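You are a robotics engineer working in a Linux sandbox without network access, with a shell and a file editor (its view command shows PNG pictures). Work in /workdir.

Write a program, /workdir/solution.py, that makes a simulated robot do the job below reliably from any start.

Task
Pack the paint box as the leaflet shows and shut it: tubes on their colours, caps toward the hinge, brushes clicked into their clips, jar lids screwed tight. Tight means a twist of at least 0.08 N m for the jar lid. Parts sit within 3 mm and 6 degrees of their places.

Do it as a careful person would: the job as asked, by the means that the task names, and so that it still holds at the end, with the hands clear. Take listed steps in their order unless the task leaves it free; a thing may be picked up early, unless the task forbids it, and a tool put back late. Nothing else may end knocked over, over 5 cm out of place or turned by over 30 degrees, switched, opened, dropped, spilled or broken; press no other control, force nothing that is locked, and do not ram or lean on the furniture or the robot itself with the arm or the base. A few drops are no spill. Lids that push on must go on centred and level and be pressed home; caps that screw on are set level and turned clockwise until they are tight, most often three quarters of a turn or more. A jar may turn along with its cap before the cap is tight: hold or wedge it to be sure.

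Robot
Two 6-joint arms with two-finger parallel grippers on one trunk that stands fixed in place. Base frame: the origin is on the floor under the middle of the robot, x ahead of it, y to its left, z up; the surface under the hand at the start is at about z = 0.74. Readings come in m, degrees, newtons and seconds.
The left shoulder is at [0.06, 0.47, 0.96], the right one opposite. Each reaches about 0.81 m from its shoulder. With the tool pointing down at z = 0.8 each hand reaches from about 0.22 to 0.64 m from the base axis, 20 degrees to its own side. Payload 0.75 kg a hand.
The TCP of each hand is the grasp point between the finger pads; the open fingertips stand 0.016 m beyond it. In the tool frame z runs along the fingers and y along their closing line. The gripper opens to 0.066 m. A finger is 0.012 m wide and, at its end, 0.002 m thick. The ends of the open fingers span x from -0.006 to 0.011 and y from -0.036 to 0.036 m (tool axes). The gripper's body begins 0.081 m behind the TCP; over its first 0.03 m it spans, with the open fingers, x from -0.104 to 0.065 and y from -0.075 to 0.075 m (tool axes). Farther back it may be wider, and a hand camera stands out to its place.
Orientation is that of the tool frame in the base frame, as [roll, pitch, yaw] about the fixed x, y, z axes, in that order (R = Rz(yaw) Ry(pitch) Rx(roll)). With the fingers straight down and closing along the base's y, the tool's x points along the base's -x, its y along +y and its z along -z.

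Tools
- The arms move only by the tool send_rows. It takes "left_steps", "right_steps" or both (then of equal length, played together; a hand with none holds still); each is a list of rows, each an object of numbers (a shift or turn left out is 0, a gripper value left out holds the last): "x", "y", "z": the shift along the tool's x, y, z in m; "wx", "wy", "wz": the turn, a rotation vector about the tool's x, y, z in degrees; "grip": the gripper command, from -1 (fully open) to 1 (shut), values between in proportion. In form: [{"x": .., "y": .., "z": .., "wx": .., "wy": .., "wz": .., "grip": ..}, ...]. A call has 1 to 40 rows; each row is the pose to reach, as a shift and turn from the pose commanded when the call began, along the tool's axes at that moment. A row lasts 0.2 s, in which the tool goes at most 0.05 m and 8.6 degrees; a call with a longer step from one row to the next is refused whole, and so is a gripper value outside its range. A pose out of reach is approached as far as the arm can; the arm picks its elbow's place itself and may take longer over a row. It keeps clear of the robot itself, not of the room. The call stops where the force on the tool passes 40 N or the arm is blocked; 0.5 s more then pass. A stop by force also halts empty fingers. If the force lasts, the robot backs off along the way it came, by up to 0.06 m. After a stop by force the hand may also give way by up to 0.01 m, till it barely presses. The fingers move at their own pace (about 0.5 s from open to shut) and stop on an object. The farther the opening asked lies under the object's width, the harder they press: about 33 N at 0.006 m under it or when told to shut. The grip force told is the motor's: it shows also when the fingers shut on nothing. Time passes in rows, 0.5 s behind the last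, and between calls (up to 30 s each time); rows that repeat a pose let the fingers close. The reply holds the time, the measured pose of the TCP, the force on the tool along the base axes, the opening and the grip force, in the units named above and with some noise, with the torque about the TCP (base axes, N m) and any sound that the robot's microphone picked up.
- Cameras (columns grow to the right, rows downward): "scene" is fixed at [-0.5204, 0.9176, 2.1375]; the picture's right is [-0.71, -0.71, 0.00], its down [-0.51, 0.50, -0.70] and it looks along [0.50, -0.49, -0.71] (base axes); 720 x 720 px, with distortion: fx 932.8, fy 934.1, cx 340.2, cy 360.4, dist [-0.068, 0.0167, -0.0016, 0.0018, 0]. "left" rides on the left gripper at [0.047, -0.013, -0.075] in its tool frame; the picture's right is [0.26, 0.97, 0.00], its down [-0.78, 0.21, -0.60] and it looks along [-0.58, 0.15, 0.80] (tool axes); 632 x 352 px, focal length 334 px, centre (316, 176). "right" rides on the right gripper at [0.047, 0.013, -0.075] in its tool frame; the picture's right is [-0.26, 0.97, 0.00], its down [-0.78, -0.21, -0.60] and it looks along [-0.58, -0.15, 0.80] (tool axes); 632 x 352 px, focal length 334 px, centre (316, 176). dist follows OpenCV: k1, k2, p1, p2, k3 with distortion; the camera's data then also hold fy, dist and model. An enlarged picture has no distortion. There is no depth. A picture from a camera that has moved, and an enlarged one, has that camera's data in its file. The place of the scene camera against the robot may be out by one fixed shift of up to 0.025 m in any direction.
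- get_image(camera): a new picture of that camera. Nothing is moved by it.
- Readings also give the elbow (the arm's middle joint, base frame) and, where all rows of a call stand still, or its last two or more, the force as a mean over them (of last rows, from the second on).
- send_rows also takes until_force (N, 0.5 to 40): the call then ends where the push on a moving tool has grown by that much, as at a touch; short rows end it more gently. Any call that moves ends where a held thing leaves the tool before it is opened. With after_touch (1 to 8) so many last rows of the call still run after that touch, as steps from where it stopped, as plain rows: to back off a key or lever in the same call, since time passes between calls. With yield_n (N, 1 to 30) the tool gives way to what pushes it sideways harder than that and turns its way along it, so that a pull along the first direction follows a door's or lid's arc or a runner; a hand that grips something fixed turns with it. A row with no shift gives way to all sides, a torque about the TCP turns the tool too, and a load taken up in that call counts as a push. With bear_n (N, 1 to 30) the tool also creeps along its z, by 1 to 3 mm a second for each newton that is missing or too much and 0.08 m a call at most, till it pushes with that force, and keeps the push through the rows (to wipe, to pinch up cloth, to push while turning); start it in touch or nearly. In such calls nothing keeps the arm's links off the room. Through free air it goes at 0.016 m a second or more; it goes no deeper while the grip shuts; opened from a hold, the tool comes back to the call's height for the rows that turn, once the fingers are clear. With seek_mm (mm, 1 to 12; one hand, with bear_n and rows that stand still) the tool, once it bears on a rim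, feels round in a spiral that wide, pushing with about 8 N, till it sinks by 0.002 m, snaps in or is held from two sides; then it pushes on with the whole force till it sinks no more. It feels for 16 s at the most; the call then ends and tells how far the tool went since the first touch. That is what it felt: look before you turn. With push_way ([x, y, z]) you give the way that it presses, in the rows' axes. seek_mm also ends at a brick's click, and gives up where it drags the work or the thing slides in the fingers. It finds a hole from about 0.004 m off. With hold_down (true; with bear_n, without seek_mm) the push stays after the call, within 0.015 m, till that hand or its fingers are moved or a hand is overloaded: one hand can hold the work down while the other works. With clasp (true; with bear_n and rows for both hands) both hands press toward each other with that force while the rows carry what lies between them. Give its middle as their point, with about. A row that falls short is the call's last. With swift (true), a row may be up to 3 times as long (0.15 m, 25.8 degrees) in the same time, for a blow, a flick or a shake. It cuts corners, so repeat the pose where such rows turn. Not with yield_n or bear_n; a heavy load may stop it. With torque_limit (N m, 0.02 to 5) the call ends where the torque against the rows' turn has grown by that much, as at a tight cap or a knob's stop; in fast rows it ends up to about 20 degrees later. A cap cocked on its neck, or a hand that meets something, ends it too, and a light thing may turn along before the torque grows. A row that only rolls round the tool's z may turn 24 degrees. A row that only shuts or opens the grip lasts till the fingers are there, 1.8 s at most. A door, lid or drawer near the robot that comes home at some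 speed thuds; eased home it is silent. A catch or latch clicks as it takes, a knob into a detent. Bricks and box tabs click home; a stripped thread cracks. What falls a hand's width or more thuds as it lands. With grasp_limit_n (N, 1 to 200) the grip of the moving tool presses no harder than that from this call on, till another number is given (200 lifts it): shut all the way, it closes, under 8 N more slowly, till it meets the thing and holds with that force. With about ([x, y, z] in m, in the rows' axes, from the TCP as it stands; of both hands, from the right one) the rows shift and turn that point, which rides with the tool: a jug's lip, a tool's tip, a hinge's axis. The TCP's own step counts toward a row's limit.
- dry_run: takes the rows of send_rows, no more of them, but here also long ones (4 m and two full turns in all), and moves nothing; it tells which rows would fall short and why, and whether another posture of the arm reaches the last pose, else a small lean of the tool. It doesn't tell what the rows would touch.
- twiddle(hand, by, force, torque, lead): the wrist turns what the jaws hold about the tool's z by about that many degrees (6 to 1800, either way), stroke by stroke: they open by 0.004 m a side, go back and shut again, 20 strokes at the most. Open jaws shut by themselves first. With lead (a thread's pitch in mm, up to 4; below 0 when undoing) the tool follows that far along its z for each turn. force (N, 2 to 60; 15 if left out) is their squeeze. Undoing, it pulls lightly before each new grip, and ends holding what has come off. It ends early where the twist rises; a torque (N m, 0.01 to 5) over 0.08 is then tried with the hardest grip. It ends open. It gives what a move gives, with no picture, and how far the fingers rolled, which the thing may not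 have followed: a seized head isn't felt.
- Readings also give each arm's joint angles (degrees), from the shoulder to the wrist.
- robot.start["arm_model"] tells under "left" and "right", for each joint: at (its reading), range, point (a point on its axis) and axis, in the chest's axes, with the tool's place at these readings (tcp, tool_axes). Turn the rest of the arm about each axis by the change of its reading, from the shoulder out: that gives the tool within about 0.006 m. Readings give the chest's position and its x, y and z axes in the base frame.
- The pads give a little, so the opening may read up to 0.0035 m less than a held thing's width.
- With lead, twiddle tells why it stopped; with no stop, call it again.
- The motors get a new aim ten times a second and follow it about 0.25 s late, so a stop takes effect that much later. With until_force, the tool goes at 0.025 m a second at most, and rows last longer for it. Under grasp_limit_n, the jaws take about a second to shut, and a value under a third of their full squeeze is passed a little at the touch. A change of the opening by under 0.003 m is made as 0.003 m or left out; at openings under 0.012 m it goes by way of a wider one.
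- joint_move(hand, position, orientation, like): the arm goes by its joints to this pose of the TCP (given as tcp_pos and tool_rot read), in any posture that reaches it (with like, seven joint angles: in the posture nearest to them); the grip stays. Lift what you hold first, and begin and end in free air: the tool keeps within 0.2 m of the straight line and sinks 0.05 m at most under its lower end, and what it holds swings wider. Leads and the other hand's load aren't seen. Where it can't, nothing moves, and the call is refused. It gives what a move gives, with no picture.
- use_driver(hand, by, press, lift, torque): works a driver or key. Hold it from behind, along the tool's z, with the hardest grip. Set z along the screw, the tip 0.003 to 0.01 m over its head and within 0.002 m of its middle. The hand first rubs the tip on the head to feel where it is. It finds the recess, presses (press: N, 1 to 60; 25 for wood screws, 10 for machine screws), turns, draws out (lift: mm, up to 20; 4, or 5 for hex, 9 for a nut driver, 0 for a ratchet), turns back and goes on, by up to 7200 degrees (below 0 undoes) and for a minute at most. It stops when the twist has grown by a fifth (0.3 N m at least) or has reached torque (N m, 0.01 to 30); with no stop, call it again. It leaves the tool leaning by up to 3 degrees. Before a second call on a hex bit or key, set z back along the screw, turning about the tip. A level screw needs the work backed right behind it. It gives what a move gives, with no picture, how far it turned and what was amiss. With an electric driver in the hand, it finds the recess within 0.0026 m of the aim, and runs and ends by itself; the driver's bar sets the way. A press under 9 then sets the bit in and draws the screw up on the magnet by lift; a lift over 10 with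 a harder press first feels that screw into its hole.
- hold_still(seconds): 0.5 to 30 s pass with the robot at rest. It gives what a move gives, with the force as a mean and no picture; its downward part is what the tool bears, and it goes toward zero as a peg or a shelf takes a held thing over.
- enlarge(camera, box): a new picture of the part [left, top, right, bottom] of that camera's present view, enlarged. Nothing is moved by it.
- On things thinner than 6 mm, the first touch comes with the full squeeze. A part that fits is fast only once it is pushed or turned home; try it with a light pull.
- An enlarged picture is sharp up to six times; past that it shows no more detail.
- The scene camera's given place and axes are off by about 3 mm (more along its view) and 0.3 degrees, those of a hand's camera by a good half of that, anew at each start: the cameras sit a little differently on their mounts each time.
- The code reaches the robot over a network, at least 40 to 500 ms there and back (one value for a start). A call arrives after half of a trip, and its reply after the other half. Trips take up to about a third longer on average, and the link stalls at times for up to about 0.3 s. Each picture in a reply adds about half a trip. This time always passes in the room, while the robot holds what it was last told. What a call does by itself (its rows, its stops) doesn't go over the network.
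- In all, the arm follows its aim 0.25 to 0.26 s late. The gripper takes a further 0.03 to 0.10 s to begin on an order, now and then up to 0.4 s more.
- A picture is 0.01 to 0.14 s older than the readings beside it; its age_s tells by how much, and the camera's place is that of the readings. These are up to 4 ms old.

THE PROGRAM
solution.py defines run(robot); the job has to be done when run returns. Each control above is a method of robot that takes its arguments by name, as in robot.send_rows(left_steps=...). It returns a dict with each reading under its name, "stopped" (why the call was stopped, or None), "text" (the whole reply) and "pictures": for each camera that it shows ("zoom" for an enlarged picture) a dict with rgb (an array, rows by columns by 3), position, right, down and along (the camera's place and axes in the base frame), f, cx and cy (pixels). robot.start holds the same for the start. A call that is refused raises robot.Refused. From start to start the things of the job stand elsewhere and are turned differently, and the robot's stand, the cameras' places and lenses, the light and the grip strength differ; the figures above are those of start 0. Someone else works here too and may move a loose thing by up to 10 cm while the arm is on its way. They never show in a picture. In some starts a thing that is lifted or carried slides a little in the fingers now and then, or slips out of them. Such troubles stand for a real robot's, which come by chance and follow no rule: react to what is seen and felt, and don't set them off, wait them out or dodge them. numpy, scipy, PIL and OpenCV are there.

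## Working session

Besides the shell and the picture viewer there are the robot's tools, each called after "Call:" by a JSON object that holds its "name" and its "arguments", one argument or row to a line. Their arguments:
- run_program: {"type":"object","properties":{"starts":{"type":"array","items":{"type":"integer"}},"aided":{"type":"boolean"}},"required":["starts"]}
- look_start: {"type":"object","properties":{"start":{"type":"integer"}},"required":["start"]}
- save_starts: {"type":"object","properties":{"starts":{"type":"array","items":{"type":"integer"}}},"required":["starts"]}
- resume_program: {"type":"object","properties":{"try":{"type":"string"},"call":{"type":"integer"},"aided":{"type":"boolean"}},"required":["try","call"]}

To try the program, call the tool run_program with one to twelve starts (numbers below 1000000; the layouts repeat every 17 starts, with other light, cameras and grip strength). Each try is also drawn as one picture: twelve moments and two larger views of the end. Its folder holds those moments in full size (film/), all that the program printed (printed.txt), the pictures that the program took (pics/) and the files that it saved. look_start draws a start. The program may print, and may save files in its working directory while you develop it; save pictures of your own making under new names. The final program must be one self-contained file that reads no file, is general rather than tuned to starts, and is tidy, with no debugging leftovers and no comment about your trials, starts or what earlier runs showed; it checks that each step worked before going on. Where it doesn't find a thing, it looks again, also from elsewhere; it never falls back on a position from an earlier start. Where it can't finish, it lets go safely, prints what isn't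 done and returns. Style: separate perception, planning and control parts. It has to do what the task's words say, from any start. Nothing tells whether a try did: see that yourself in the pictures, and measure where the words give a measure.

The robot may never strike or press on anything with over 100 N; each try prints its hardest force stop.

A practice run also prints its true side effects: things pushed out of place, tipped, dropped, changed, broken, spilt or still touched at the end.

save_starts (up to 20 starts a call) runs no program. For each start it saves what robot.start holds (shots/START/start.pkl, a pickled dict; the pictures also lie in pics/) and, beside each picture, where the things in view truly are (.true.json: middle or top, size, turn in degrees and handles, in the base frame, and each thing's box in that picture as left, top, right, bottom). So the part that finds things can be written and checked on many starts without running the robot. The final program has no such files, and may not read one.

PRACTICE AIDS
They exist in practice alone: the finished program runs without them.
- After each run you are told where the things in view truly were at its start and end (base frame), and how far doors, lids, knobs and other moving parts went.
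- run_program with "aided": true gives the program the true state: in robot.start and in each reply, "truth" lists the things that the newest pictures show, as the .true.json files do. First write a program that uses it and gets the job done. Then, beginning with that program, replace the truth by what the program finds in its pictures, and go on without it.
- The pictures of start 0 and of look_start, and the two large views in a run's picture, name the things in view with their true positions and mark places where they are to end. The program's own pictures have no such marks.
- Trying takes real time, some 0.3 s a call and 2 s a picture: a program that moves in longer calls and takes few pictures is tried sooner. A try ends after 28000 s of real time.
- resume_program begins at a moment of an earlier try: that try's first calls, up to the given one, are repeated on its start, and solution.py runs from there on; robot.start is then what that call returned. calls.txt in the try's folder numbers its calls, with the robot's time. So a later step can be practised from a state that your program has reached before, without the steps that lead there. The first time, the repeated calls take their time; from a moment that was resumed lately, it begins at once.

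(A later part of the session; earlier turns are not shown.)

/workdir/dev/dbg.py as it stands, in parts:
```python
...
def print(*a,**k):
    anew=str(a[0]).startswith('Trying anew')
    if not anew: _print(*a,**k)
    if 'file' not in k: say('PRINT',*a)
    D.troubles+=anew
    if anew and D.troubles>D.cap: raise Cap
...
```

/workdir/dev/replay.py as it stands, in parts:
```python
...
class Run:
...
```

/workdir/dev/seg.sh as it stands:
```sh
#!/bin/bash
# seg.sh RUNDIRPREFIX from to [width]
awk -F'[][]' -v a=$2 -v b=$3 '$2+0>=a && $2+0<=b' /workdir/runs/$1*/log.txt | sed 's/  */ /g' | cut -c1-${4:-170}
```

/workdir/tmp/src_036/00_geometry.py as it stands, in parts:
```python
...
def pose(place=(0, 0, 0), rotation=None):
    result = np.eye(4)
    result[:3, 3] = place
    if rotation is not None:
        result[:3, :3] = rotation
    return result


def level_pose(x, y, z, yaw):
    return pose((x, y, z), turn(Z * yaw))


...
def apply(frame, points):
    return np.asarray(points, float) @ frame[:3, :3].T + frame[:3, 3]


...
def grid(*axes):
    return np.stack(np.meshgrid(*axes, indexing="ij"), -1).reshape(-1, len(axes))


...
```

Call:
{"name": "run_program", "arguments": {
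  "starts": [3,6,8,1],
  "aided": true
}}

```text
start 3: the program ran to its end; ended at 1418 s after 719 calls; force stops 0; side effects: none; picture: runs/037_start3/film.png
truly, at the start (base frame, m): paint box middle [0.561, -0.004, 0.758], turned -173.0 degrees; white paint tube middle [0.458, 0.234, 0.749], turned 89.0 degrees; yellow paint tube middle [0.554, 0.324, 0.749], turned -40.0 degrees; orange paint tube middle [0.596, 0.493, 0.749], turned -97.0 degrees; red paint tube middle [0.314, -0.095, 0.749], turned 165.0 degrees; purple paint tube middle [0.41, 0.369, 0.749], turned 103.0 degrees; blue paint tube middle [0.308, 0.095, 0.749], turned -151.0 degrees; green paint tube middle [0.331, 0.276, 0.749], turned -134.0 degrees; wax jar middle [0.485, -0.438, 0.758], turned -57.0 degrees; wax jar middle [0.549, -0.436, 0.758], turned 127.0 degrees; tack tin middle [0.293, -0.447, 0.759], turned -173.0 degrees; red paint brush middle [0.422, -0.303, 0.756], turned 8.0 degrees; blue paint brush middle [0.413, -0.236, 0.756], turned 8.0 degrees; black paint brush middle [0.418, -0.269, 0.757], turned 8.0 degrees; jar lid middle [0.585, -0.326, 0.745], turned 90.0 degrees; jar lid middle [0.266, -0.325, 0.745], turned -40.0 degrees
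truly, at the end (base frame, m): paint box middle [0.347, 0.044, 0.758], turned -94.0 degrees; white paint tube middle [0.315, 0.17, 0.757], turned -94.0 degrees; yellow paint tube middle [0.312, 0.138, 0.757], turned -94.0 degrees; orange paint tube middle [0.311, 0.106, 0.757], turned -94.0 degrees; red paint tube middle [0.309, 0.072, 0.757], turned -94.0 degrees; purple paint tube middle [0.306, 0.04, 0.757], turned -93.0 degrees; blue paint tube middle [0.305, 0.007, 0.757], turned -94.0 degrees; green paint tube middle [0.303, -0.026, 0.757], turned -93.0 degrees; red paint brush middle [0.385, 0.069, 0.765], turned -94.0 degrees; blue paint brush middle [0.412, 0.067, 0.766], turned -93.0 degrees; black paint brush middle [0.439, 0.065, 0.766], turned -93.0 degrees
truly, parts that move: paint box lid turns from 0 (shut) to 105 (open) degrees: 105 at the start, 105 to 105 on the way, 105 at the end
The paint box is packed and shut.
calls 719 pics 187 real 1527 cpu 165 sim 1418.2

start 6: the program ran to its end; ended at 271 s after 91 calls; force stops 0; side effects: none; picture: runs/037_start6/film.png
truly, at the start (base frame, m): paint box middle [0.526, -0.043, 0.758], turned 91.0 degrees; white paint tube middle [0.485, 0.179, 0.749], turned 145.0 degrees; yellow paint tube middle [0.268, 0.076, 0.749], turned 176.0 degrees; orange paint tube middle [0.679, 0.295, 0.749], turned 105.0 degrees; red paint tube middle [0.317, 0.188, 0.749], turned 111.0 degrees; purple paint tube middle [0.406, 0.473, 0.749], turned 7.0 degrees; blue paint tube middle [0.492, 0.297, 0.749], turned -136.0 degrees; green paint tube middle [0.335, 0.346, 0.749], turned -71.0 degrees; wax jar middle [0.386, -0.562, 0.758], turned 105.0 degrees; wax jar middle [0.513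, -0.474, 0.758], turned -96.0 degrees; tack tin middle [0.511, -0.403, 0.759], turned -52.0 degrees; red paint brush middle [0.515, -0.321, 0.756], turned -10.0 degrees; blue paint brush middle [0.526, -0.255, 0.756], turned -10.0 degrees; black paint brush middle [0.521, -0.288, 0.757], turned -10.0 degrees; jar lid middle [0.37, -0.348, 0.745], turned -89.0 degrees; paint box lid middle [0.357, -0.047, 0.879], turned to 105.0 degrees (shut 0.0, open 105.0)
truly, at the end (base frame, m): paint box middle [0.526, -0.043, 0.758], turned 91.0 degrees; white paint tube middle [0.494, 0.457, 0.749], turned 0.0 degrees; yellow paint tube middle [0.268, 0.076, 0.749], turned 176.0 degrees; orange paint tube middle [0.679, 0.295, 0.749], turned 105.0 degrees; red paint tube middle [0.317, 0.188, 0.749], turned 111.0 degrees; purple paint tube middle [0.406, 0.473, 0.749], turned 7.0 degrees; blue paint tube middle [0.492, 0.297, 0.749], turned -136.0 degrees; green paint tube middle [0.335, 0.346, 0.749], turned -71.0 degrees; wax jar middle [0.386, -0.562, 0.758], turned 105.0 degrees; wax jar middle [0.513, -0.474, 0.758], turned -96.0 degrees; tack tin middle [0.511, -0.403, 0.759], turned -52.0 degrees; red paint brush middle [0.515, -0.321, 0.756], turned -10.0 degrees; blue paint brush middle [0.526, -0.255, 0.756], turned -10.0 degrees; black paint brush middle [0.521, -0.288, 0.757], turned -10.0 degrees; jar lid middle [0.279, -0.157, 0.745], turned -76.0 degrees; jar lid middle [0.37, -0.348, 0.745], turned -89.0 degrees
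truly, parts that move: paint box lid turns from 0 (shut) to 105 (open) degrees: 105 at the start, 105 to 105 on the way, 105 at the end
CAPPED
calls 91 pics 32 real 320 cpu 119 sim 267.3

start 8: the program ran to its end; ended at 453 s after 269 calls; force stops 0; side effects: pochade is still touched; picture: runs/037_start8/film.png
truly, at the start (base frame, m): paint box middle [0.58, -0.046, 0.758], turned 88.0 degrees; white paint tube middle [0.722, 0.221, 0.749], turned -164.0 degrees; yellow paint tube middle [0.61, 0.17, 0.749], turned 74.0 degrees; orange paint tube middle [0.534, 0.252, 0.749], turned 105.0 degrees; red paint tube middle [0.461, 0.178, 0.749], turned -67.0 degrees; purple paint tube middle [0.411, 0.293, 0.749], turned 21.0 degrees; blue paint tube middle [0.618, 0.398, 0.749], turned 66.0 degrees; green paint tube middle [0.401, 0.509, 0.749], turned 5.0 degrees; wax jar middle [0.557, -0.399, 0.758], turned 11.0 degrees; wax jar middle [0.563, -0.577, 0.758], turned 100.0 degrees; tack tin middle [0.657, -0.386, 0.759], turned 111.0 degrees; red paint brush middle [0.522, -0.332, 0.756], turned -1.0 degrees; blue paint brush middle [0.524, -0.265, 0.756], turned -1.0 degrees; black paint brush middle [0.523, -0.299, 0.757], turned -1.0 degrees; jar lid middle [0.506, -0.481, 0.745], turned 149.0 degrees; jar lid middle [0.403, -0.544, 0.745], turned 32.0 degrees
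truly, at the end (base frame, m): paint box middle [0.412, 0.029, 0.757], turned -19.0 degrees; white paint tube middle [0.722, 0.221, 0.749], turned -164.0 degrees; yellow paint tube middle [0.476, 0.371, 0.749], turned -151.0 degrees; orange paint tube middle [0.534, 0.252, 0.749], turned 105.0 degrees; red paint tube middle [0.499, 0.51, 0.749], turned -1.0 degrees; purple paint tube middle [0.411, 0.293, 0.749], turned 21.0 degrees; blue paint tube middle [0.618, 0.398, 0.749], turned 66.0 degrees; green paint tube middle [0.401, 0.509, 0.749], turned 5.0 degrees; wax jar middle [0.557, -0.399, 0.758], turned 11.0 degrees; wax jar middle [0.563, -0.577, 0.758], turned 100.0 degrees; tack tin middle [0.657, -0.386, 0.759], turned 111.0 degrees; red paint brush middle [0.522, -0.332, 0.756], turned -1.0 degrees; blue paint brush middle [0.524, -0.265, 0.756], turned -1.0 degrees; black paint brush middle [0.523, -0.299, 0.757], turned -1.0 degrees; jar lid middle [0.506, -0.481, 0.745], turned 149.0 degrees; jar lid middle [0.403, -0.544, 0.745], turned 32.0 degrees
CAPPED
calls 269 pics 93 real 496 cpu 102 sim 452.8

start 1: the program ran to its end; ended at 1292 s after 729 calls; force stops 1, the hardest at 40 N; side effects: none; picture: runs/037_start1/film.png
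truly, at the start (base frame, m): paint box middle [0.458, -0.034, 0.758], turned -91.0 degrees; white paint tube middle [0.454, 0.2, 0.749], turned 114.0 degrees; yellow paint tube middle [0.374, 0.326, 0.749], turned -65.0 degrees; orange paint tube middle [0.65, 0.211, 0.749], turned -82.0 degrees; red paint tube middle [0.31, 0.172, 0.749], turned 110.0 degrees; purple paint tube middle [0.266, 0.345, 0.749], turned -173.0 degrees; blue paint tube middle [0.565, 0.317, 0.749], turned 6.0 degrees; green paint tube middle [0.413, 0.438, 0.749], turned 150.0 degrees; wax jar middle [0.521, -0.437, 0.758], turned -165.0 degrees; wax jar middle [0.636, -0.438, 0.758], turned -164.0 degrees; tack tin middle [0.628, -0.279, 0.759], turned 94.0 degrees; red paint brush middle [0.359, -0.293, 0.756], turned 2.0 degrees; blue paint brush middle [0.357, -0.226, 0.756], turned 2.0 degrees; black paint brush middle [0.358, -0.26, 0.757], turned 2.0 degrees; jar lid middle [0.57, -0.34, 0.745], turned -37.0 degrees; jar lid middle [0.385, -0.472, 0.745], turned -45.0 degrees
truly, at the end (base frame, m): paint box middle [0.357, 0.044, 0.758], turned -92.0 degrees; white paint tube middle [0.319, 0.166, 0.758], turned -94.0 degrees; yellow paint tube middle [0.32, 0.141, 0.757], turned -89.0 degrees; orange paint tube middle [0.319, 0.109, 0.757], turned -90.0 degrees; red paint tube middle [0.318, 0.072, 0.757], turned -89.0 degrees; purple paint tube middle [0.315, 0.038, 0.757], turned -91.0 degrees; blue paint tube middle [0.316, 0.005, 0.757], turned -92.0 degrees; green paint tube middle [0.315, -0.028, 0.757], turned -92.0 degrees; wax jar middle [0.297, -0.071, 0.766], turned 88.0 degrees; wax jar middle [0.351, -0.073, 0.766], turned -93.0 degrees; tack tin middle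 [0.42, -0.074, 0.767], turned 88.0 degrees; red paint brush middle [0.395, 0.07, 0.765], turned -91.0 degrees; blue paint brush middle [0.422, 0.07, 0.766], turned -92.0 degrees; black paint brush middle [0.449, 0.069, 0.766], turned -92.0 degrees; jar lid middle [0.297, -0.071, 0.782], turned -129.0 degrees; paint box lid middle [0.526, 0.04, 0.879], turned to 105.0 degrees (shut 0.0, open 105.0)
truly, parts that move: paint box lid turns from 0 (shut) to 105 (open) degrees: 105 at the start, 105 to 105 on the way, 105 at the end
CAPPED
calls 729 pics 179 real 1425 cpu 159 sim 1292.0
```

```bash
cd /workdir; python3 dev/sum.py 037 2200
```

```text
037_start1 ready t=97 | [37]survey  | [37]aside white tube | [57]aside red tube | [99]drag [381.8 30.6] -92 | [315]stopped in row 4 (right hand): the force on the tool passed its limit at 40 N (the rea | [319]x2 packed red brush False (array([-2.9, -0.1, -0. , 0.1]), 0) true [-2.3 0.2 0.5 0. ] tilt 0 | [502]x3 packed jar True (array([-0.2, -0.2, -0. , -0.1]), 0) true [-1. -0.7 0. -1. ] tilt 0 | [706]aside white tube | [706]!there is no way to move the white tube. | [709]aside white tube | [709]!there is no way to move the white tube. | [712]aside white tube | [712]!there is no way to move the white tube. | [715]aside white tube | [715]!there is no way to move the white tube. | [720]aside yellow tube | [720]!there is no way to move the yellow tube. | [723]aside yellow tube | [723]!there is no way to move the yellow tube. | [726]aside yellow tube | [726]!there is no way to move the yellow tube. | [729]aside yellow tube | [729]!there is no way to move the yellow tube. | [729]CAPPED | [729]calls 729 pics 179 real 1425 cpu 159 sim 1292.0 

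037_start3 ready t=96 | [42]survey  | [42]aside white tube | [60]aside red tube | [77]aside blue tube | [117]stopped in row 4 (left hand): the held thing left the tool; the commanded pose is now  | [117]!stopped in row 4 (left hand): the held thing left the tool; the commanded pose is now the measured one. | [133]!the box is not to be seen. | [405]x1 packed black brush False (array([-3. , -0.4, -0. , 0.2]), 0) true [-2.8 0.8 -0.5 0. ] tilt 0 | [492]x3 packed jar True (array([-0.4, -1. , 0. , -0.4]), 0) true [-0.8 -1.7 0. -1. ] tilt 0 | [524]x3 packed jar True (array([ 0.3, -0.4, -0. , -0.8]), 0) true [ 0.4 -0.6 0. -2. ] tilt 0 | [705]heard: thud'] | shut True | [719]The paint box is packed and shut. | [719]calls 719 pics 187 real 1527 cpu 165 sim 1418.2 

037_start6 ready t=94 | [42]survey  | [42]aside white tube | [62]aside yellow tube | [63]!the arm has no free way. | [66]aside yellow tube | [67]!the arm has no free way. | [70]aside yellow tube | [71]!the arm has no free way. | [74]aside yellow tube | [75]!the arm has no free way. | [78]aside yellow tube | [79]!the arm has no free way. | [82]aside yellow tube | [83]!the arm has no free way. | [86]aside yellow tube | [87]!the arm has no free way. | [90]aside yellow tube | [91]!the arm has no free way. | [91]CAPPED | [91]calls 91 pics 32 real 320 cpu 119 sim 267.3 

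037_start8 ready t=92 | [33]survey  | [33]aside yellow tube | [53]aside red tube | [100]drag [484.6 63.7] 39 | [123]stopped in row 7 (right hand): the arm was blocked; the commanded pose is now the meas | [123]!stopped in row 7 (right hand): the arm was blocked; the commanded pose is now the measured one. | [146]stopped in row 8 (left hand): the arm was blocked; the commanded pose is now the measu | [146]!stopped in row 8 (left hand): the arm was blocked; the commanded pose is now the measured one. | [166]stopped in row 9 (left hand): the arm was blocked; the commanded pose is now the measu | [166]!stopped in row 9 (left hand): the arm was blocked; the commanded pose is now the measured one. | [186]stopped in row 8 (left hand): the arm was blocked; the commanded pose is now the measu | [186]!stopped in row 8 (left hand): the arm was blocked; the commanded pose is now the measured one. | [208]stopped in row 5 (left hand): the arm was blocked; the commanded pose is now the measu | [208]!stopped in row 5 (left hand): the arm was blocked; the commanded pose is now the measured one. | [230]stopped in row 5 (left hand): the arm was blocked; the commanded pose is now the measu | [230]!stopped in row 5 (left hand): the arm was blocked; the commanded pose is now the measured one. | [249]stopped in row 7 (left hand): the arm was blocked; the commanded pose is now the measu | [249]!stopped in row 7 (left hand): the arm was blocked; the commanded pose is now the measured one. | [269]stopped in row 5 (left hand): the arm was blocked; the commanded pose is now the measu | [269]!stopped in row 5 (left hand): the arm was blocked; the commanded pose is now the measured one. | [269]CAPPED | [269]calls 269 pics 93 real 496 cpu 102 sim 452.8 
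```

```bash
cd /workdir; tail -32 runs/037_start3/log.txt | cut -c1-200; ls runs/037_start3 runs/037_start3/film
```

```text
[679]      boxfit right 0.93 628 [ 0.2  0.1 -0.2 -0.  -0.  -0. ] err [-0.3 -0.4 -0.2  0.3]
[682]      boxfit left 0.94 790 [-1.6 -0.7 -1.4 -0.   0.2  0.4] err [-0.9  1.4 -1.4  0.7]
[682]   inspected 
      white tube True [ 0.6 -0.9  0.   0.2] true [ 1.5 -0.6 -0.5  0. ] tilt 0 
      yellow tube True [-1.1 -0.6 -0.  -0.2] true [ 0.7 -1.4 -0.5  0. ] tilt 0 
      orange tube True [-1.4  0.4 -0.   0. ] true [-0.3 -0.1 -0.5  0. ] tilt 0 
      red tube True [ 0.7  0.5 -0.  -0.4] true [ 0.7  0.2 -0.5  0. ] tilt 0 
      purple tube True [ 0.3 -0.2 -0.  -0.1] true [-0.1 -0.5 -0.5  1. ] tilt 0 
      blue tube True [-0.6  0.3 -0.  -0.1] true [-0.2  0.8 -0.5  0. ] tilt 0 
      green tube True [-0.9  0.4 -0.   0.5] true [-0.1  1.1 -0.5  1. ] tilt 0 
      red brush True [-0.3 -0.1 -0.  -0.1] true [-0.6 -0.6  0.5  0. ] tilt 8 
      blue brush True [-0.8 -0.5 -0.   0. ] true [-0.5 -0.6  0.5  1. ] tilt 0 
      black brush True [-1.  -0.9 -0.   0.1] true [-0.4 -0.5 -0.5  1. ] tilt 3 
      tin True [ 0.3  0.1 -0.  -0.5] true [-0.3  0.6  0.   0. ] tilt 0 
      jar True [-0.4 -1.   0.  -0.4] true [0.1 1.3 0.  0. ] tilt 0 
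      jar True [ 0.3 -0.4 -0.  -0.8] true [0.4 1.5 0.  1. ] tilt 0 
      lid True [ 1.  -0.  -5.8 -0. ] true [ 0.1  1.3 -5.5 -0. ] tilt 0 
      lid True [ 1.2  0.6 -6.1  0.2] true [ 0.4  1.5 -5.5  0. ] tilt 0
[682] ===== shut 0 t=1352 real=1457
[683]   cover 105.0
[685]      boxfit left 0.93 619 [-1.1  0.  -1.5  0.   0.1  0.1] err [-0.2  0.9 -1.5  0.4]
[685]   ease ('left', [-1, 195, 45, -1])
[687]      boxfit None 0.84 435 [-1.2  0.1  2.  -0.2  0.2  0.6] err [0.  1.  2.  0.9]
[705]    ! send_rows ['heard: thud']
[707]   cover 0.0
[708]      boxfit None 1.00 252 [-1.6 -0.2  2.   0.4 -0.   0.4] err [-0.2  1.3  2.   0.7]
[710]      boxfit None 1.00 198 [-4.   0.4  1.2  0.7  0.2  0.5] err [0.5 3.7 1.2 0.8]
[710]   box moved [358.2  47. ]
[712]      boxfit None 1.00 200 [0.1 0.1 1.2 0.6 0.2 0. ] err [0.6 3.6 1.2 0.9]
[718]   shut True
[719] PRINT The paint box is packed and shut.
[719] PRINT calls 719 pics 187 real 1527 cpu 165 sim 1418.2
runs/037_start3:
calls.txt
film
film.png
log.txt
marks.pkl
pics
printed.txt
snaps.pkl
solution.py

runs/037_start3/film:
00_0s.png
01_59s.png
02_96s.png
03_193s.png
04_255s.png
05_365s.png
06_457s.png
07_629s.png
08_778s.png
09_1068s.png
10_1256s.png
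11_1418s.png
```

View /workdir/runs/037_start3/film.png

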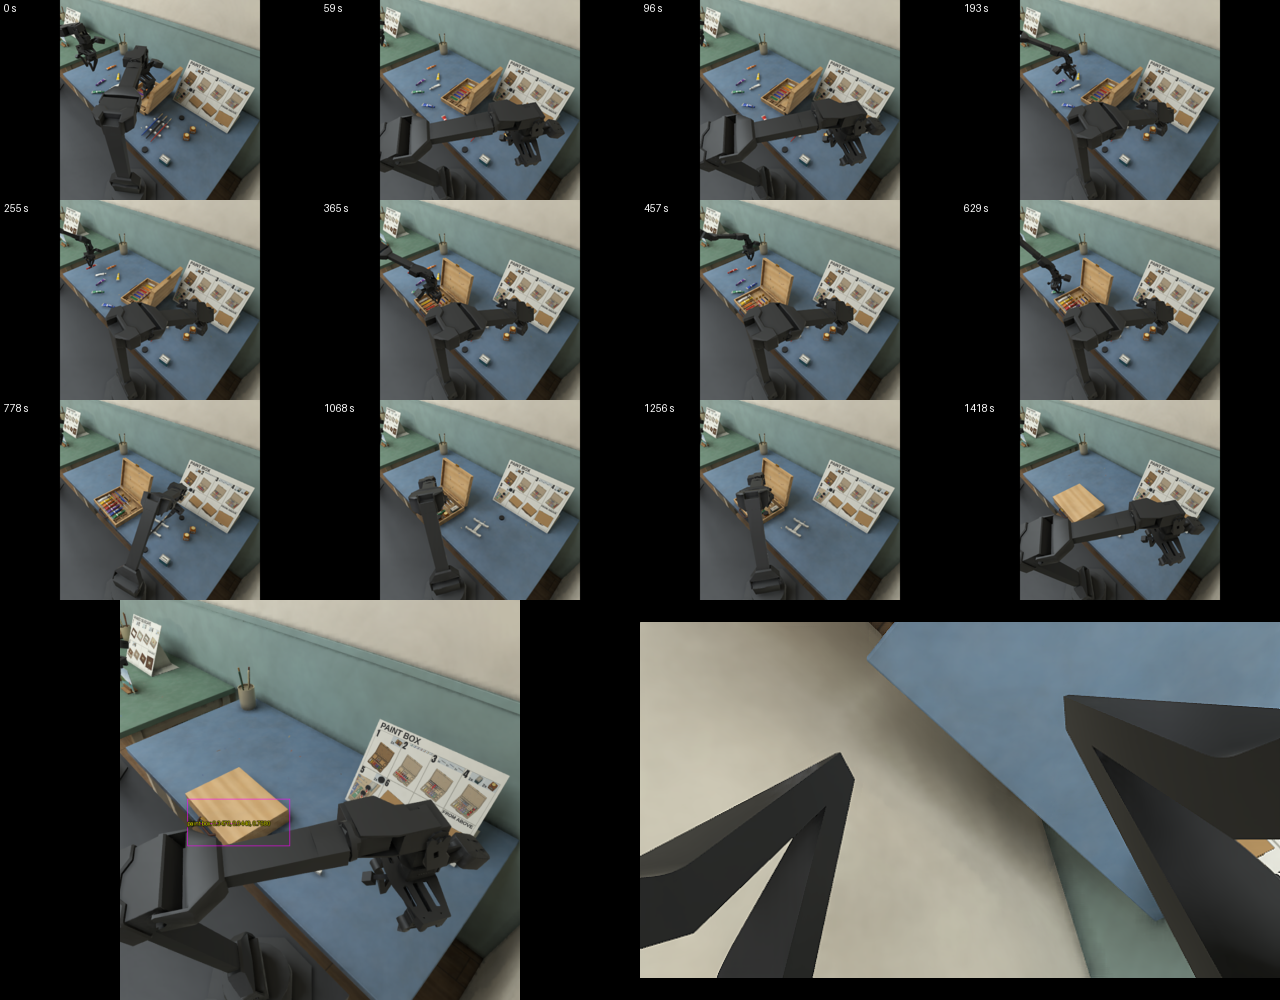

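```bash
cd /workdir && grep -A16 inspected runs/037_start1/log.txt | cut -c1-160 | head -18; grep -E "packed (white|yellow)|released|box moved" runs/037_start1/log.txt | head -14 | cut -c1-170; dev/seg.sh 037_start1 300 320 190
```

```text
[704]   inspected 
      white tube False [ 1.3 -0.2 -0.  -0. ] true [ 4.4 -2.1  0.5 -2. ] tilt 27 
      yellow tube False [ 0.4  0.4 -0.1  0. ] true [-3.6 -0.3 -0.5  3. ] tilt 30 
      orange tube False [-0.5  0.4 -0.   0.3] true [-4.6 -0.1 -0.5  2. ] tilt 30 
      red tube True [-1.1  0.6 -0.   1.8] true [-0.6  0.1 -0.5  3. ] tilt 0 
      purple tube True [-0.6 -2.  -0.  -0.2] true [ 0.5 -1.7 -0.5  1. ] tilt 0 
      blue tube True [-0.9 -0.2 -0.  -0.6] true [ 0.4  0.5 -0.5  0. ] tilt 0 
      green tube True [-1.3 -0.4 -0.  -1.1] true [ 0.4  0.6 -0.5  0. ] tilt 0 
      red brush True [-0.7 -0.2 -0.   0. ] true [-0.3  0.3  0.5  1. ] tilt 0 
      blue brush True [-0.7 -0.1 -0.   0.7] true [-1.3  0.3  0.5  0. ] tilt 8 
      black brush True [-0.4 -0.4 -0.   0.1] true [-1.2  0.3 -0.5  0. ] tilt 0 
      tin True [-1.5 -0.4 -0.  -0. ] true [-1.3  1.4  0.   0. ] tilt 0 
      jar True [-0.2 -0.2 -0.  -0.1] true [0.  0.3 0.  0. ] tilt 0 
      jar True [ 0.3  0.  -0.  -0.9] true [ 0.1  1.4  0.  -1. ] tilt 0 
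      lid True [-0.2 -1.3 -6.1  0.1] true [ 0.   0.3 -5.5  0. ] tilt 0 
      lid True [ 0.1 -0.6 -6.5 -0.3] true [ 0.1  1.4 -5.5  0. ] tilt 0
[704] ===== pack white tube 0 t=1245 real=1358
[6]   box moved [488.5 -36.7]
[54]   released [-192.7   17.6   -8.5 -149. ] tilt 0
[70]   released [-432.3   54.1   -8.5   61. ] tilt 0
[83]   box moved [462.5 -30.7]
[85]   box moved [429.9  -6.2]
[87]   box moved [409.5  10. ]
[89]   box moved [388.9  28.1]
[91]   box moved [381.8  30.6]
[125]   released [ 1.3  0.8 -0.5  0. ] tilt 0
[130]   packed white tube True (array([ 1.3, -0.2, -0. , -0. ]), 0) true [ 1.3 -0.2 -0.5  0. ] tilt 0
[152]   released [ 1.3 -0.1 -0.5  0. ] tilt 0
[155]   packed yellow tube True (array([ 0.4,  0.4, -0.1,  0. ]), 0) true [ 0.3  0.9 -0.5  0. ] tilt 0
[176]   released [ 0.3  1.  -0.5  0. ] tilt 0
[199]   released [-0.6  0.1 -0.5  3. ] tilt 0
[302] settled [-0.7 -1.1 -1.5] 0.3
[303] lowered True [-0.4 0.9 2.3]
[304] grip 13.9 -> 13.9
[306] grip 3.2 -> 3.6
[309] settled [-0.5 -0.2 -1.2] 0.2
[315] ! send_rows ['stopped in row 4 (right hand): the force on the tool passed its limit at 40 N (the readings are from after the stop); the commanded pose is now the measured one']
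[316] click_in False [-4.7 -1.3 32.8]
[319] boxfit right 0.92 666 [-0.1 0.2 0.2 -0. 0. -0. ] err [ 3.9 -2.5 0.2 -1. ]
[319] ok red brush sup 0.81 n 91 col 0.75 sh 0.73 [405.1 64.5 764.5] err [ 4.1 -2.5 -0.5 -0.9]
[319] packed red brush False (array([-2.9, -0.1, -0. , 0.1]), 0) true [-2.3 0.2 0.5 0. ] tilt 0
[319] ===== pack red brush 1 t=580 real=603
```

```bash
cd /workdir && dev/seg.sh 037_start8 70 170 190 | grep -v settled
```

```text
[71] ok red tube sup 0.88 n 177 col 0.78 sh 0.52 [491.1 519.4 749.2] err [-7.9 9.4 0.2 1. ] 0 7.107546361419303
[71] drag right [-144. 0. 24.] 8 [510. 20.] 0
[73] boxfit None 0.96 577 [ 0.3 -0.3 1. -0.6 0.4 -1.2] err [4.6 9.5 1. 0.2]
[74] boxfit right 0.95 761 [ 0.2 -0.3 -0.3 0. -0.2 0. ] err [ 4.5 9.4 -0.3 1.5]
[78] boxfit None 0.96 580 [-0. 0.1 0.9 -0.6 0.4 -1.2] err [4.2 9.2 0.9 0.2]
[79] boxfit right 0.89 706 [ 0. 0.7 -0.5 -0. -0.1 0. ] err [ 3.6 9.3 -0.5 1.5]
[82] grip 0.0 -> 7.8
[84] boxfit None 0.96 553 [ 1.5 -2.7 1. -0.6 0.4 -1.7] err [ 4.5 9.9 1. -0.5]
[84] box moved [566.8 -30.6]
[86] boxfit None 0.97 550 [ 0.8 -6.1 1. -0.6 0.4 -2. ] err [ 4.5 9.5 1. -0.1]
[86] box moved [553.9 -16.5]
[88] boxfit None 0.96 577 [ 0.2 -11.4 0.9 -0.6 0.3 -4.2] err [ 4.4 9.7 0.9 -0.5]
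[88] box moved [532.7 7.8]
[90] boxfit None 0.96 566 [-0.3 14.6 0.9 -0.6 0.3 6.1] err [4.4 9.6 0.9 0.3]
[90] box moved [508. 13.1]
[92] boxfit None 0.27 539 [ 6.6 13.2 -0. -0. -0.1 4.3] err [20.2 9.2 -0. -6.3]
[92] boxfit None 0.92 565 [-2. 2.4 1. -0.6 0.3 -1.1] err [ 4.5 10.4 1. 0.3]
[92] box moved [488.8 28.9]
[94] boxfit None 0.17 583 [-11.8 4.4 0.1 -0.1 -0. 0.1] err [ 21. -24.9 0.1 -17.7]
[94] boxfit None 0.91 516 [-0.8 0.5 1. -0.5 0.1 1.4] err [ 3.7 10.2 1. -0.3]
[94] box moved [478.9 47.4]
[96] boxfit None 0.20 580 [-14.7 8.8 -0. -0.1 -0.1 2.7] err [ 5.9 -23.1 -0. -14.5]
[96] boxfit None 0.94 616 [-0.8 -2. 1. -0.5 0. 0.9] err [ 4.4 10.4 1. -0.3]
[96] box moved [484.6 63.7]
[98] grip 23.0 -> 22.8
[100] boxfit None 0.90 524 [-0.7 0.1 1.1 0.3 0.2 -0.5] err [3.7 9.9 1.1 0.2]
[100] dragged [484.6 63.7] 39
[102] boxfit right 0.99 711 [-2.7 -0.6 0. 0. -0. 0.7] err [2.5 8.1 0. 1.4]
[102] drag right [-92. -65. 10.5] 7 [475. 20.] -42
[104] boxfit None 0.94 515 [ 1.7 0.9 1. -0.5 0.1 -1. ] err [ 3.7 10. 1. 0.2]
[105] boxfit right 0.99 697 [-0.2 -0. -0.1 -0.1 -0.1 0.1] err [ 2.8 8.1 -0.1 1.4]
[109] boxfit None 0.94 481 [ 0.3 -0. 1. -0.5 0.1 -1. ] err [3. 8.3 1. 0.3]
[110] boxfit right 0.99 496 [-0.4 0. -0.3 -0.1 -0. 0.1] err [ 2.5 7.9 -0.3 1.4]
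[112] grip 0.0 -> 35.7
[114] boxfit None 0.88 600 [ 0.5 -0.2 1.1 -0.3 -0.3 -1.5] err [ 3.7 8.7 1.1 -0.4]
[114] box moved [477.1 44.1]
[116] boxfit None 0.86 590 [-0.1 1. 1. -0.3 -0.1 -0.2] err [ 3.1 7.9 1. -0.4]
[116] box moved [472.4 24.2]
[118] boxfit None 0.84 599 [-8.7 8.8 0.6 -0.3 0.1 6.6] err [ 3.7 7.9 0.6 -0.7]
[118] box moved [457.9 25.9]
[120] boxfit None 0.24 591 [-3.6 0.4 0. -0.2 -0.1 2.7] err [14. -3.8 -1. -7.6]
[120] boxfit None 0.89 613 [-2.7 -1.3 1.1 -0.5 -0.2 1.5] err [ 3.2 7.9 0.1 -0.7]
[120] box moved [448.4 37.9]
[122] boxfit None 0.95 552 [-8.1 8.4 1. -1. -0.5 6.7] err [3.7 8.2 1. 0. ]
[122] box moved [456.3 36.9]
[123] ! send_rows ['stopped in row 7 (right hand): the arm was blocked; the commanded pose is now the measured one']
[123] PRINT Trying anew: stopped in row 7 (right hand): the arm was blocked; the commanded pose is now the measured one.
[123] recover 25), **options) ~~~~~~~~~~~^^^^^^^^^^^^^^^^^^^^^^^^^^^^^^^^^^^^^ File "solution.py", line 1974, in follow reply = self.send(aims + aims[-1:], opening, **options) File "solution
[124] grip 58.7 -> 58.7
[127] grip 56.1 -> 56.0
[130] boxfit None 0.96 646 [-11. 14.8 1.2 -0.4 -0.6 -7. ] err [ 2.9 9.6 2.2 -0. ]
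[130] box moved [444.8 51.3]
[130] ===== pack white tube 1 t=274 real=305
[130] drag left [-26. -16. 10.5] 5 [440. 0.] -90
[133] boxfit None 0.95 450 [ 0. 0. 1.2 -0.4 -0.6 -0. ] err [ 2.9 9.7 2.2 -0. ]
[134] boxfit left 0.93 529 [-0.9 -2.4 -0.9 -0.1 -0.3 1.1] err [1.7 7.3 0.1 1.1]
[138] boxfit None 0.93 384 [ 1.5 1.2 0.9 -0.4 -0.6 -1.1] err [ 3.1 9.4 1.9 -0. ]
[139] boxfit left 0.94 842 [ 0.3 -0.4 -0.2 -0.1 -0.2 -0.1] err [1.8 8. 0.8 1.1]
[143] grip 0.0 -> 35.7
[145] boxfit None 0.17 325 [-0.1 -7.2 -0. 0. 0.1 -0.7] err [ 2.1 -5.3 1. -13. ]
[145] boxfit None 0.91 343 [ 2.7 0.2 0.9 -0.4 -0.6 -0.1] err [ 2.1 8. 1.9 -0.4]
[145] box moved [439.4 49.7]
[146] ! send_rows ['stopped in row 8 (left hand): the arm was blocked; the commanded pose is now the measured one']
[146] PRINT Trying anew: stopped in row 8 (left hand): the arm was blocked; the commanded pose is now the measured one.
[146] recover 25), **options) ~~~~~~~~~~~^^^^^^^^^^^^^^^^^^^^^^^^^^^^^^^^^^^^^ File "solution.py", line 1974, in follow reply = self.send(aims + aims[-1:], opening, **options) File "solution
[147] grip 57.2 -> 57.0
[151] boxfit None 0.94 484 [-6.6 -1.3 1.3 -0.4 -0.7 -3.4] err [1.6 7.7 2.3 0.2]
[151] box moved [432.6 49.3]
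[151] ===== pack white tube 2 t=309 real=337
[151] drag left [-26. -16. 10.5] 5 [440. 0.] -90
[153] boxfit None 0.94 468 [ 0. 0.1 1.3 -0.3 -0.7 -0. ] err [1.7 7.8 2.3 0.1]
[154] boxfit left 0.94 543 [ 0.4 -0.5 -0.1 -0.1 -0.1 1.1] err [1.9 7.2 0.9 1.2]
[158] boxfit None 0.93 401 [-0.3 0.6 1.3 -0.3 -0.7 -1. ] err [1.7 7.8 2.3 0.2]
[159] boxfit left 0.95 867 [ 0.3 -0.1 0.1 -0. -0.1 -0. ] err [2.2 7.1 1.1 1.1]
[163] grip 0.0 -> 35.7
[165] boxfit None 0.18 341 [ 2.7 -3.1 0.1 -0.1 -0.1 2.8] err [ 5.5 -3.9 1.1 -8.8]
[165] boxfit None 0.90 356 [-3.5 0.5 1.3 -0.4 -0.7 -0.1] err [2.1 7.1 2.3 0.3]
[166] ! send_rows ['stopped in row 9 (left hand): the arm was blocked; the commanded pose is now the measured one']
[166] PRINT Trying anew: stopped in row 9 (left hand): the arm was blocked; the commanded pose is now the measured one.
[166] recover 25), **options) ~~~~~~~~~~~^^^^^^^^^^^^^^^^^^^^^^^^^^^^^^^^^^^^^ File "solution.py", line 1974, in follow reply = self.send(aims + aims[-1:], opening, **options) File "solution
[167] grip 58.0 -> 57.8
```

View /workdir/runs/037_start8/film.png

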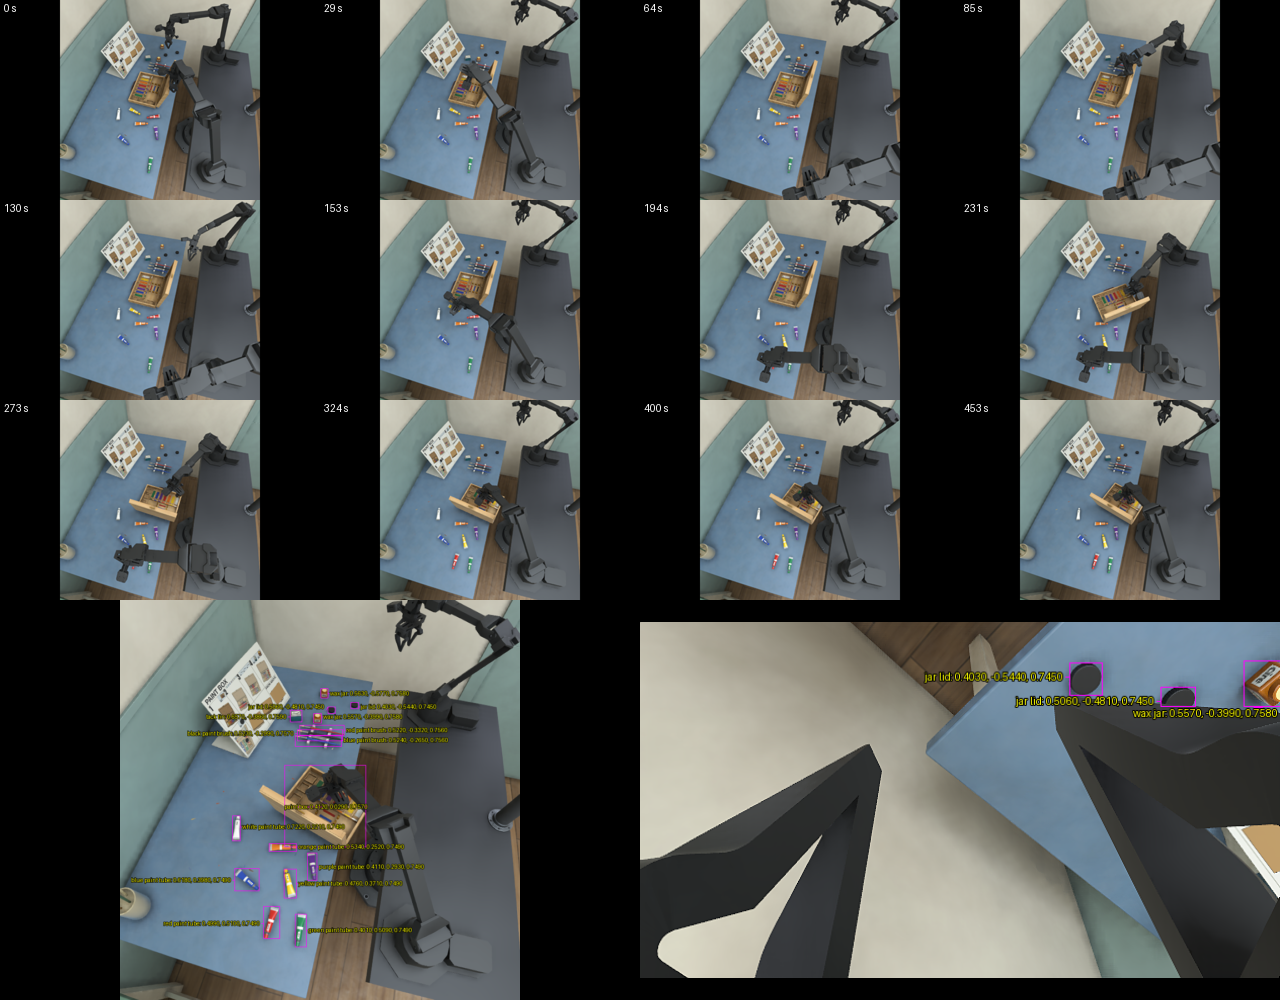

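```bash
cd /workdir && cat > tmp/q.py <<'EOF'
exec(open('/workdir/dev/replay.py').read())
R=Run('037_start8*'); last=None
for sn in R.snaps:
    for t in sn['truth']:
        if t['name']=='paint box':
            k=(tuple(t['centre']),t['yaw'],t.get('tilt'))
            if k!=last:
                T=level_pose(*np.array(t['centre'])*1e3,t['yaw'])@pose((0,10.7,-18))
                print(sn['n'],k,'edge',sn['edge'],apply(T,grid((-148,148),(-110.5,110.5),(0,)))[:,0].round()); last=k
print([t for t in R.snaps[-1]['truth'] if t['name']=='paint box'])
EOF
python3 tmp/q.py; sed -n 1,200p src/10_shapes.py | grep -n -A32 "^def box_shape\|^BOX_HALF\|^BOX_SOLID" | cut -c1-170 | head -90; cat dev/t21.py
```

```text
6 ((0.58, -0.046, 0.758), 88.0, 0) edge 215.0 [675. 454. 685. 464.]
84 ((0.573, -0.041, 0.758), 87.0, 0) edge 340.0 [665. 444. 680. 460.]
86 ((0.56, -0.027, 0.758), 85.0, 0) edge 340.0 [647. 426. 672. 452.]
88 ((0.539, -0.003, 0.758), 84.0, 0) edge 340.0 [623. 403. 654. 434.]
90 ((0.514, 0.001, 0.758), 76.0, 0) edge 340.0 [575. 361. 647. 432.]
92 ((0.494, 0.014, 0.758), 65.0, 0) edge 340.0 [522. 322. 647. 447.]
94 ((0.484, 0.031, 0.758), 55.0, 0) edge 340.0 [481. 300. 651. 470.]
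96 ((0.487, 0.045, 0.758), 39.0, 0) edge 340.0 [435. 296. 665. 526.]
100 ((0.487, 0.045, 0.758), 38.0, 0) edge 340.0 [432. 296. 665. 529.]
114 ((0.48, 0.027, 0.758), 38.0, 1) edge 340.0 [425. 289. 658. 522.]
116 ((0.476, 0.008, 0.758), 39.0, 1) edge 340.0 [424. 285. 654. 515.]
118 ((0.46, 0.009, 0.758), 33.0, 1) edge 340.0 [390. 270. 638. 518.]
120 ((0.449, 0.02, 0.759), 21.0, 1) edge 340.0 [347. 267. 623. 544.]
122 ((0.453, 0.018, 0.758), 2.0, 1) edge 340.0 [309. 301. 604. 597.]
130 ((0.441, 0.031, 0.757), -5.0, 0) edge 340.0 [285. 304. 580. 599.]
145 ((0.436, 0.031, 0.757), -7.0, 0) edge 340.0 [277. 304. 571. 598.]
151 ((0.429, 0.031, 0.757), -11.0, 0) edge 340.0 [265. 307. 555. 597.]
165 ((0.427, 0.031, 0.757), -12.0, 0) edge 340.0 [261. 307. 551. 597.]
171 ((0.42, 0.032, 0.757), -15.0, 0) edge 340.0 [251. 308. 537. 594.]
185 ((0.419, 0.032, 0.757), -16.0, 0) edge 340.0 [249. 310. 534. 595.]
191 ((0.417, 0.032, 0.757), -17.0, 0) edge 340.0 [246. 311. 529. 594.]
205 ((0.415, 0.033, 0.757), -17.0, 0) edge 340.0 [244. 309. 527. 592.]
207 ((0.415, 0.033, 0.757), -18.0, 0) edge 340.0 [243. 312. 525. 593.]
213 ((0.415, 0.032, 0.757), -18.0, 0) edge 340.0 [243. 312. 525. 593.]
227 ((0.414, 0.032, 0.757), -18.0, 0) edge 340.0 [242. 311. 524. 592.]
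229 ((0.415, 0.03, 0.757), -18.0, 0) edge 340.0 [243. 312. 525. 593.]
235 ((0.415, 0.031, 0.757), -18.0, 0) edge 340.0 [243. 312. 525. 593.]
248 ((0.415, 0.03, 0.757), -18.0, 0) edge 340.0 [243. 312. 525. 593.]
266 ((0.414, 0.03, 0.757), -18.0, 0) edge 340.0 [242. 311. 524. 592.]
[{'name': 'paint box', 'centre': [0.414, 0.03, 0.757], 'size': [0.296, 0.243, 0.036], 'yaw': -18.0, 'tilt': 0, 'foot_top_z': [0.738, 0.776]}]
21:BOX_HALF = (148.0, 110.5)
22-FLOOR, DIVIDER_TOP, POCKET_TOP, RIM, REST_HEIGHT = 8.0, 17.0, 19.0, 36.0, 12.0
23-LID_TIGHT, THREAD_LENGTH, THREAD_PITCH = 41.8, 5.7, 3.0
24-HINGE = np.array([0.0, 111.3, RIM])
25-COVER_OPEN = 105.0
26-PAD = np.array([3.2, 0.0, 16.0])
27-WIDE = 66.0
28-
29-
30-@dataclass(eq=False)
31-class Piece:
32-    """A convex piece of a thing, of one colour."""
33-    corners: np.ndarray
34-    colour: str
35-
36-
37-class Shape:
38-    """Convex pieces with their faces and edges."""
39-
40-    def __init__(self, pieces):
41-        self.pieces = pieces
42-        planes, self.first_plane, edges = [], [], []
43-        for piece in pieces:
44-            hull = ConvexHull(piece.corners)
45-            self.first_plane.append(sum(map(len, planes)))
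46-            planes.append(np.unique(hull.equations.round(5), axis=0))
47-            for face, neighbours in enumerate(hull.neighbors):
48-                for corner, other in enumerate(neighbours):
49-                    normals = hull.equations[[face, other], :3]
50-                    if other > face and normals[0] @ normals[1] < 0.99999:
51-                        edges.append(np.r_[piece.corners[np.delete(hull.simplices[face], corner)], normals])
52-        self.planes, self.edges = np.concatenate(planes).astype(np.float32), np.array(edges)
53-        self.piece_of_plane = np.repeat(np.arange(len(pieces)), [len(faces) for faces in planes])
--
143:BOX_SOLID = (walls(0, 0, 140, 102.5, 8, (0, RIM))
144-             + [block((-140, 140), (-102.5, 102.5), (0, FLOOR), "floor"),
145-                block((-140, 89), (1.25, 6.25), (FLOOR, 22), "wood")]
146-             + [block((x + 15, x + 18), (-102.5, 1.25), (FLOOR, DIVIDER_TOP), "wood") for x in SLOT_X]
147-             + [wall for x, y, half in POCKETS for wall in walls(x, y, 17.6, half, 3, (FLOOR, POCKET_TOP))]
148-             + [block((x - 4, x + 4), (y - r - 2.3, y + r + 2.3), (FLOOR, 23 + r), "brass")
149-                for x in CLIP_X for y, r in zip(CLIP_Y, BRUSH_RADIUS.values())]
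150-             + [block((-48, 48), (-132, -110.5), (14, 24), "brown")])
151-BOX = Shape(BOX_SOLID
152-            + [block((x - 10, x + 10), (-84.9, -19.9), (FLOOR, 8.35), c) for x, c in zip(SLOT_X, TUBE_COLOURS)]
153-            + [block((x - 11, x + 11), (1.25, 6.25), (22, 22.4), c) for x, c in zip(SLOT_X, TUBE_COLOURS)]
154-            + [block((-53, -1), (y - 5, y + 5), (FLOOR, 8.35), c) for y, c in zip(CLIP_Y, BRUSH_RADIUS)])
155-COVER = Shape(walls(0, 0, 140, 102.5, 8, (RIM, 56))
156-              + [block((-148, 148), (-110.5, 110.5), (54, 60), "wood"),
157-                 block((-14, 14), (-122, -110.5), (44, 56), "brass")])
158-OPEN_BOX = Shape(BOX.pieces + moved_pieces(cover_at(COVER_OPEN), COVER.pieces))
159-BOX_HULL, COVER_HULL = (Shape([block((-148, 148), (-110.5, 110.5), zs, "wood")]) for zs in ((0, RIM), (RIM, 60)))
160-SHUT_BOX = Shape(BOX_SOLID[:4] + BOX_SOLID[-1:] + COVER.pieces)
161-
162-# The straight outlines of a finger (outer edge, inner edge, tip) and the body behind them;
163-# y counts outward from the pad.
164-FINGER_LINES = np.array([[(8.44, 1.97, 16), (18.99, 24.38, -36)], [(-1.51, -0.05, 16), (-21.22, 5.32, -40)],
165-                         [(8.44, -0.04, 16.14), (-1.51, -0.04, 16.14)]])
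166-FINGER_ROOT = np.array([(x, y, z) for y in (6, 38) for x, z in ((18, -38), (24, -42), (27, -50), (28, -66), (-34, -66))]
167-                       + [(-21, 6, -38), (-21, 24, -38)], float)
168-
169-
170-@functools.lru_cache(maxsize=200)
171-def hand_balls(opening):
172-    """Balls (x, y, z, radius) that cover the hand, with a margin that grows away from the tips."""
173-    balls = []
174-    for up in (0, 3, 6, 10, 14, 19, 25, 32, 40, 48, 56, 68, 80):
175-        xs = np.linspace(-1.5 - 0.352 * up, np.interp(up, (0, 52, 64), (8.4, 19, 30)), 3)
# plan view of a run's world at a mark
exec(open('/workdir/dev/replay.py').read())
def world_at(run,n):
    s=pickle.load(open(glob.glob(f'/workdir/runs/{run}*')[0]+'/marks.pkl','rb'))[n]; w=World(); c=w.calibration; c.state,c.spread,c.mount=s['cal']
    for t,x in zip([w.box,w.rest]+w.parts,s['things']): t.pose,t.doubt,t.in_box,t.packed,_,t.last,t.tight,t.strokes,t.placings=(x+(False,False,0))[:9]
    w.cover=s['cover']; w.edge=s['edge']; w.mark_clear(np.unpackbits(s['clear'])[:w.clear.size].reshape(w.clear.shape)>0); return w
def plan_view(w,paths=()):
    im=np.full((800,1440,3),255,'u1'); px=lambda p:np.c_[720-p[...,1].ravel(),900-p[...,0].ravel()].round().astype('i4')
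    for p in px(CELLS[w.clutter]): cv2.circle(im,tuple(p),2,(190,190,190),-1)
    for shape,T in w.bodies(): cv2.polylines(im,[cv2.convexHull(px(apply(T,shape.corners)))],True,(0,0,0),1)
    for T in paths: cv2.polylines(im,[cv2.convexHull(px(apply(T,SWEPT.corners)))],True,(0,0,255),1)
    cv2.line(im,(0,int(900-w.edge)),(1440,int(900-w.edge)),(255,0,0)); return im
if __name__=='__main__':
    w=world_at(sys.argv[1],int(sys.argv[2])); t=time.time(); P=box_paths(w); print(len(P),time.time()-t,[(round(c,1),len(p),list(map(str,i))) for c,p,i in P[:3]])
    cv2.imwrite('/workdir/tmp/a.png',cv2.resize(plan_view(w,P[0][1] if P else ()),None,fx=.75,fy=.75,interpolation=cv2.INTER_AREA))
```

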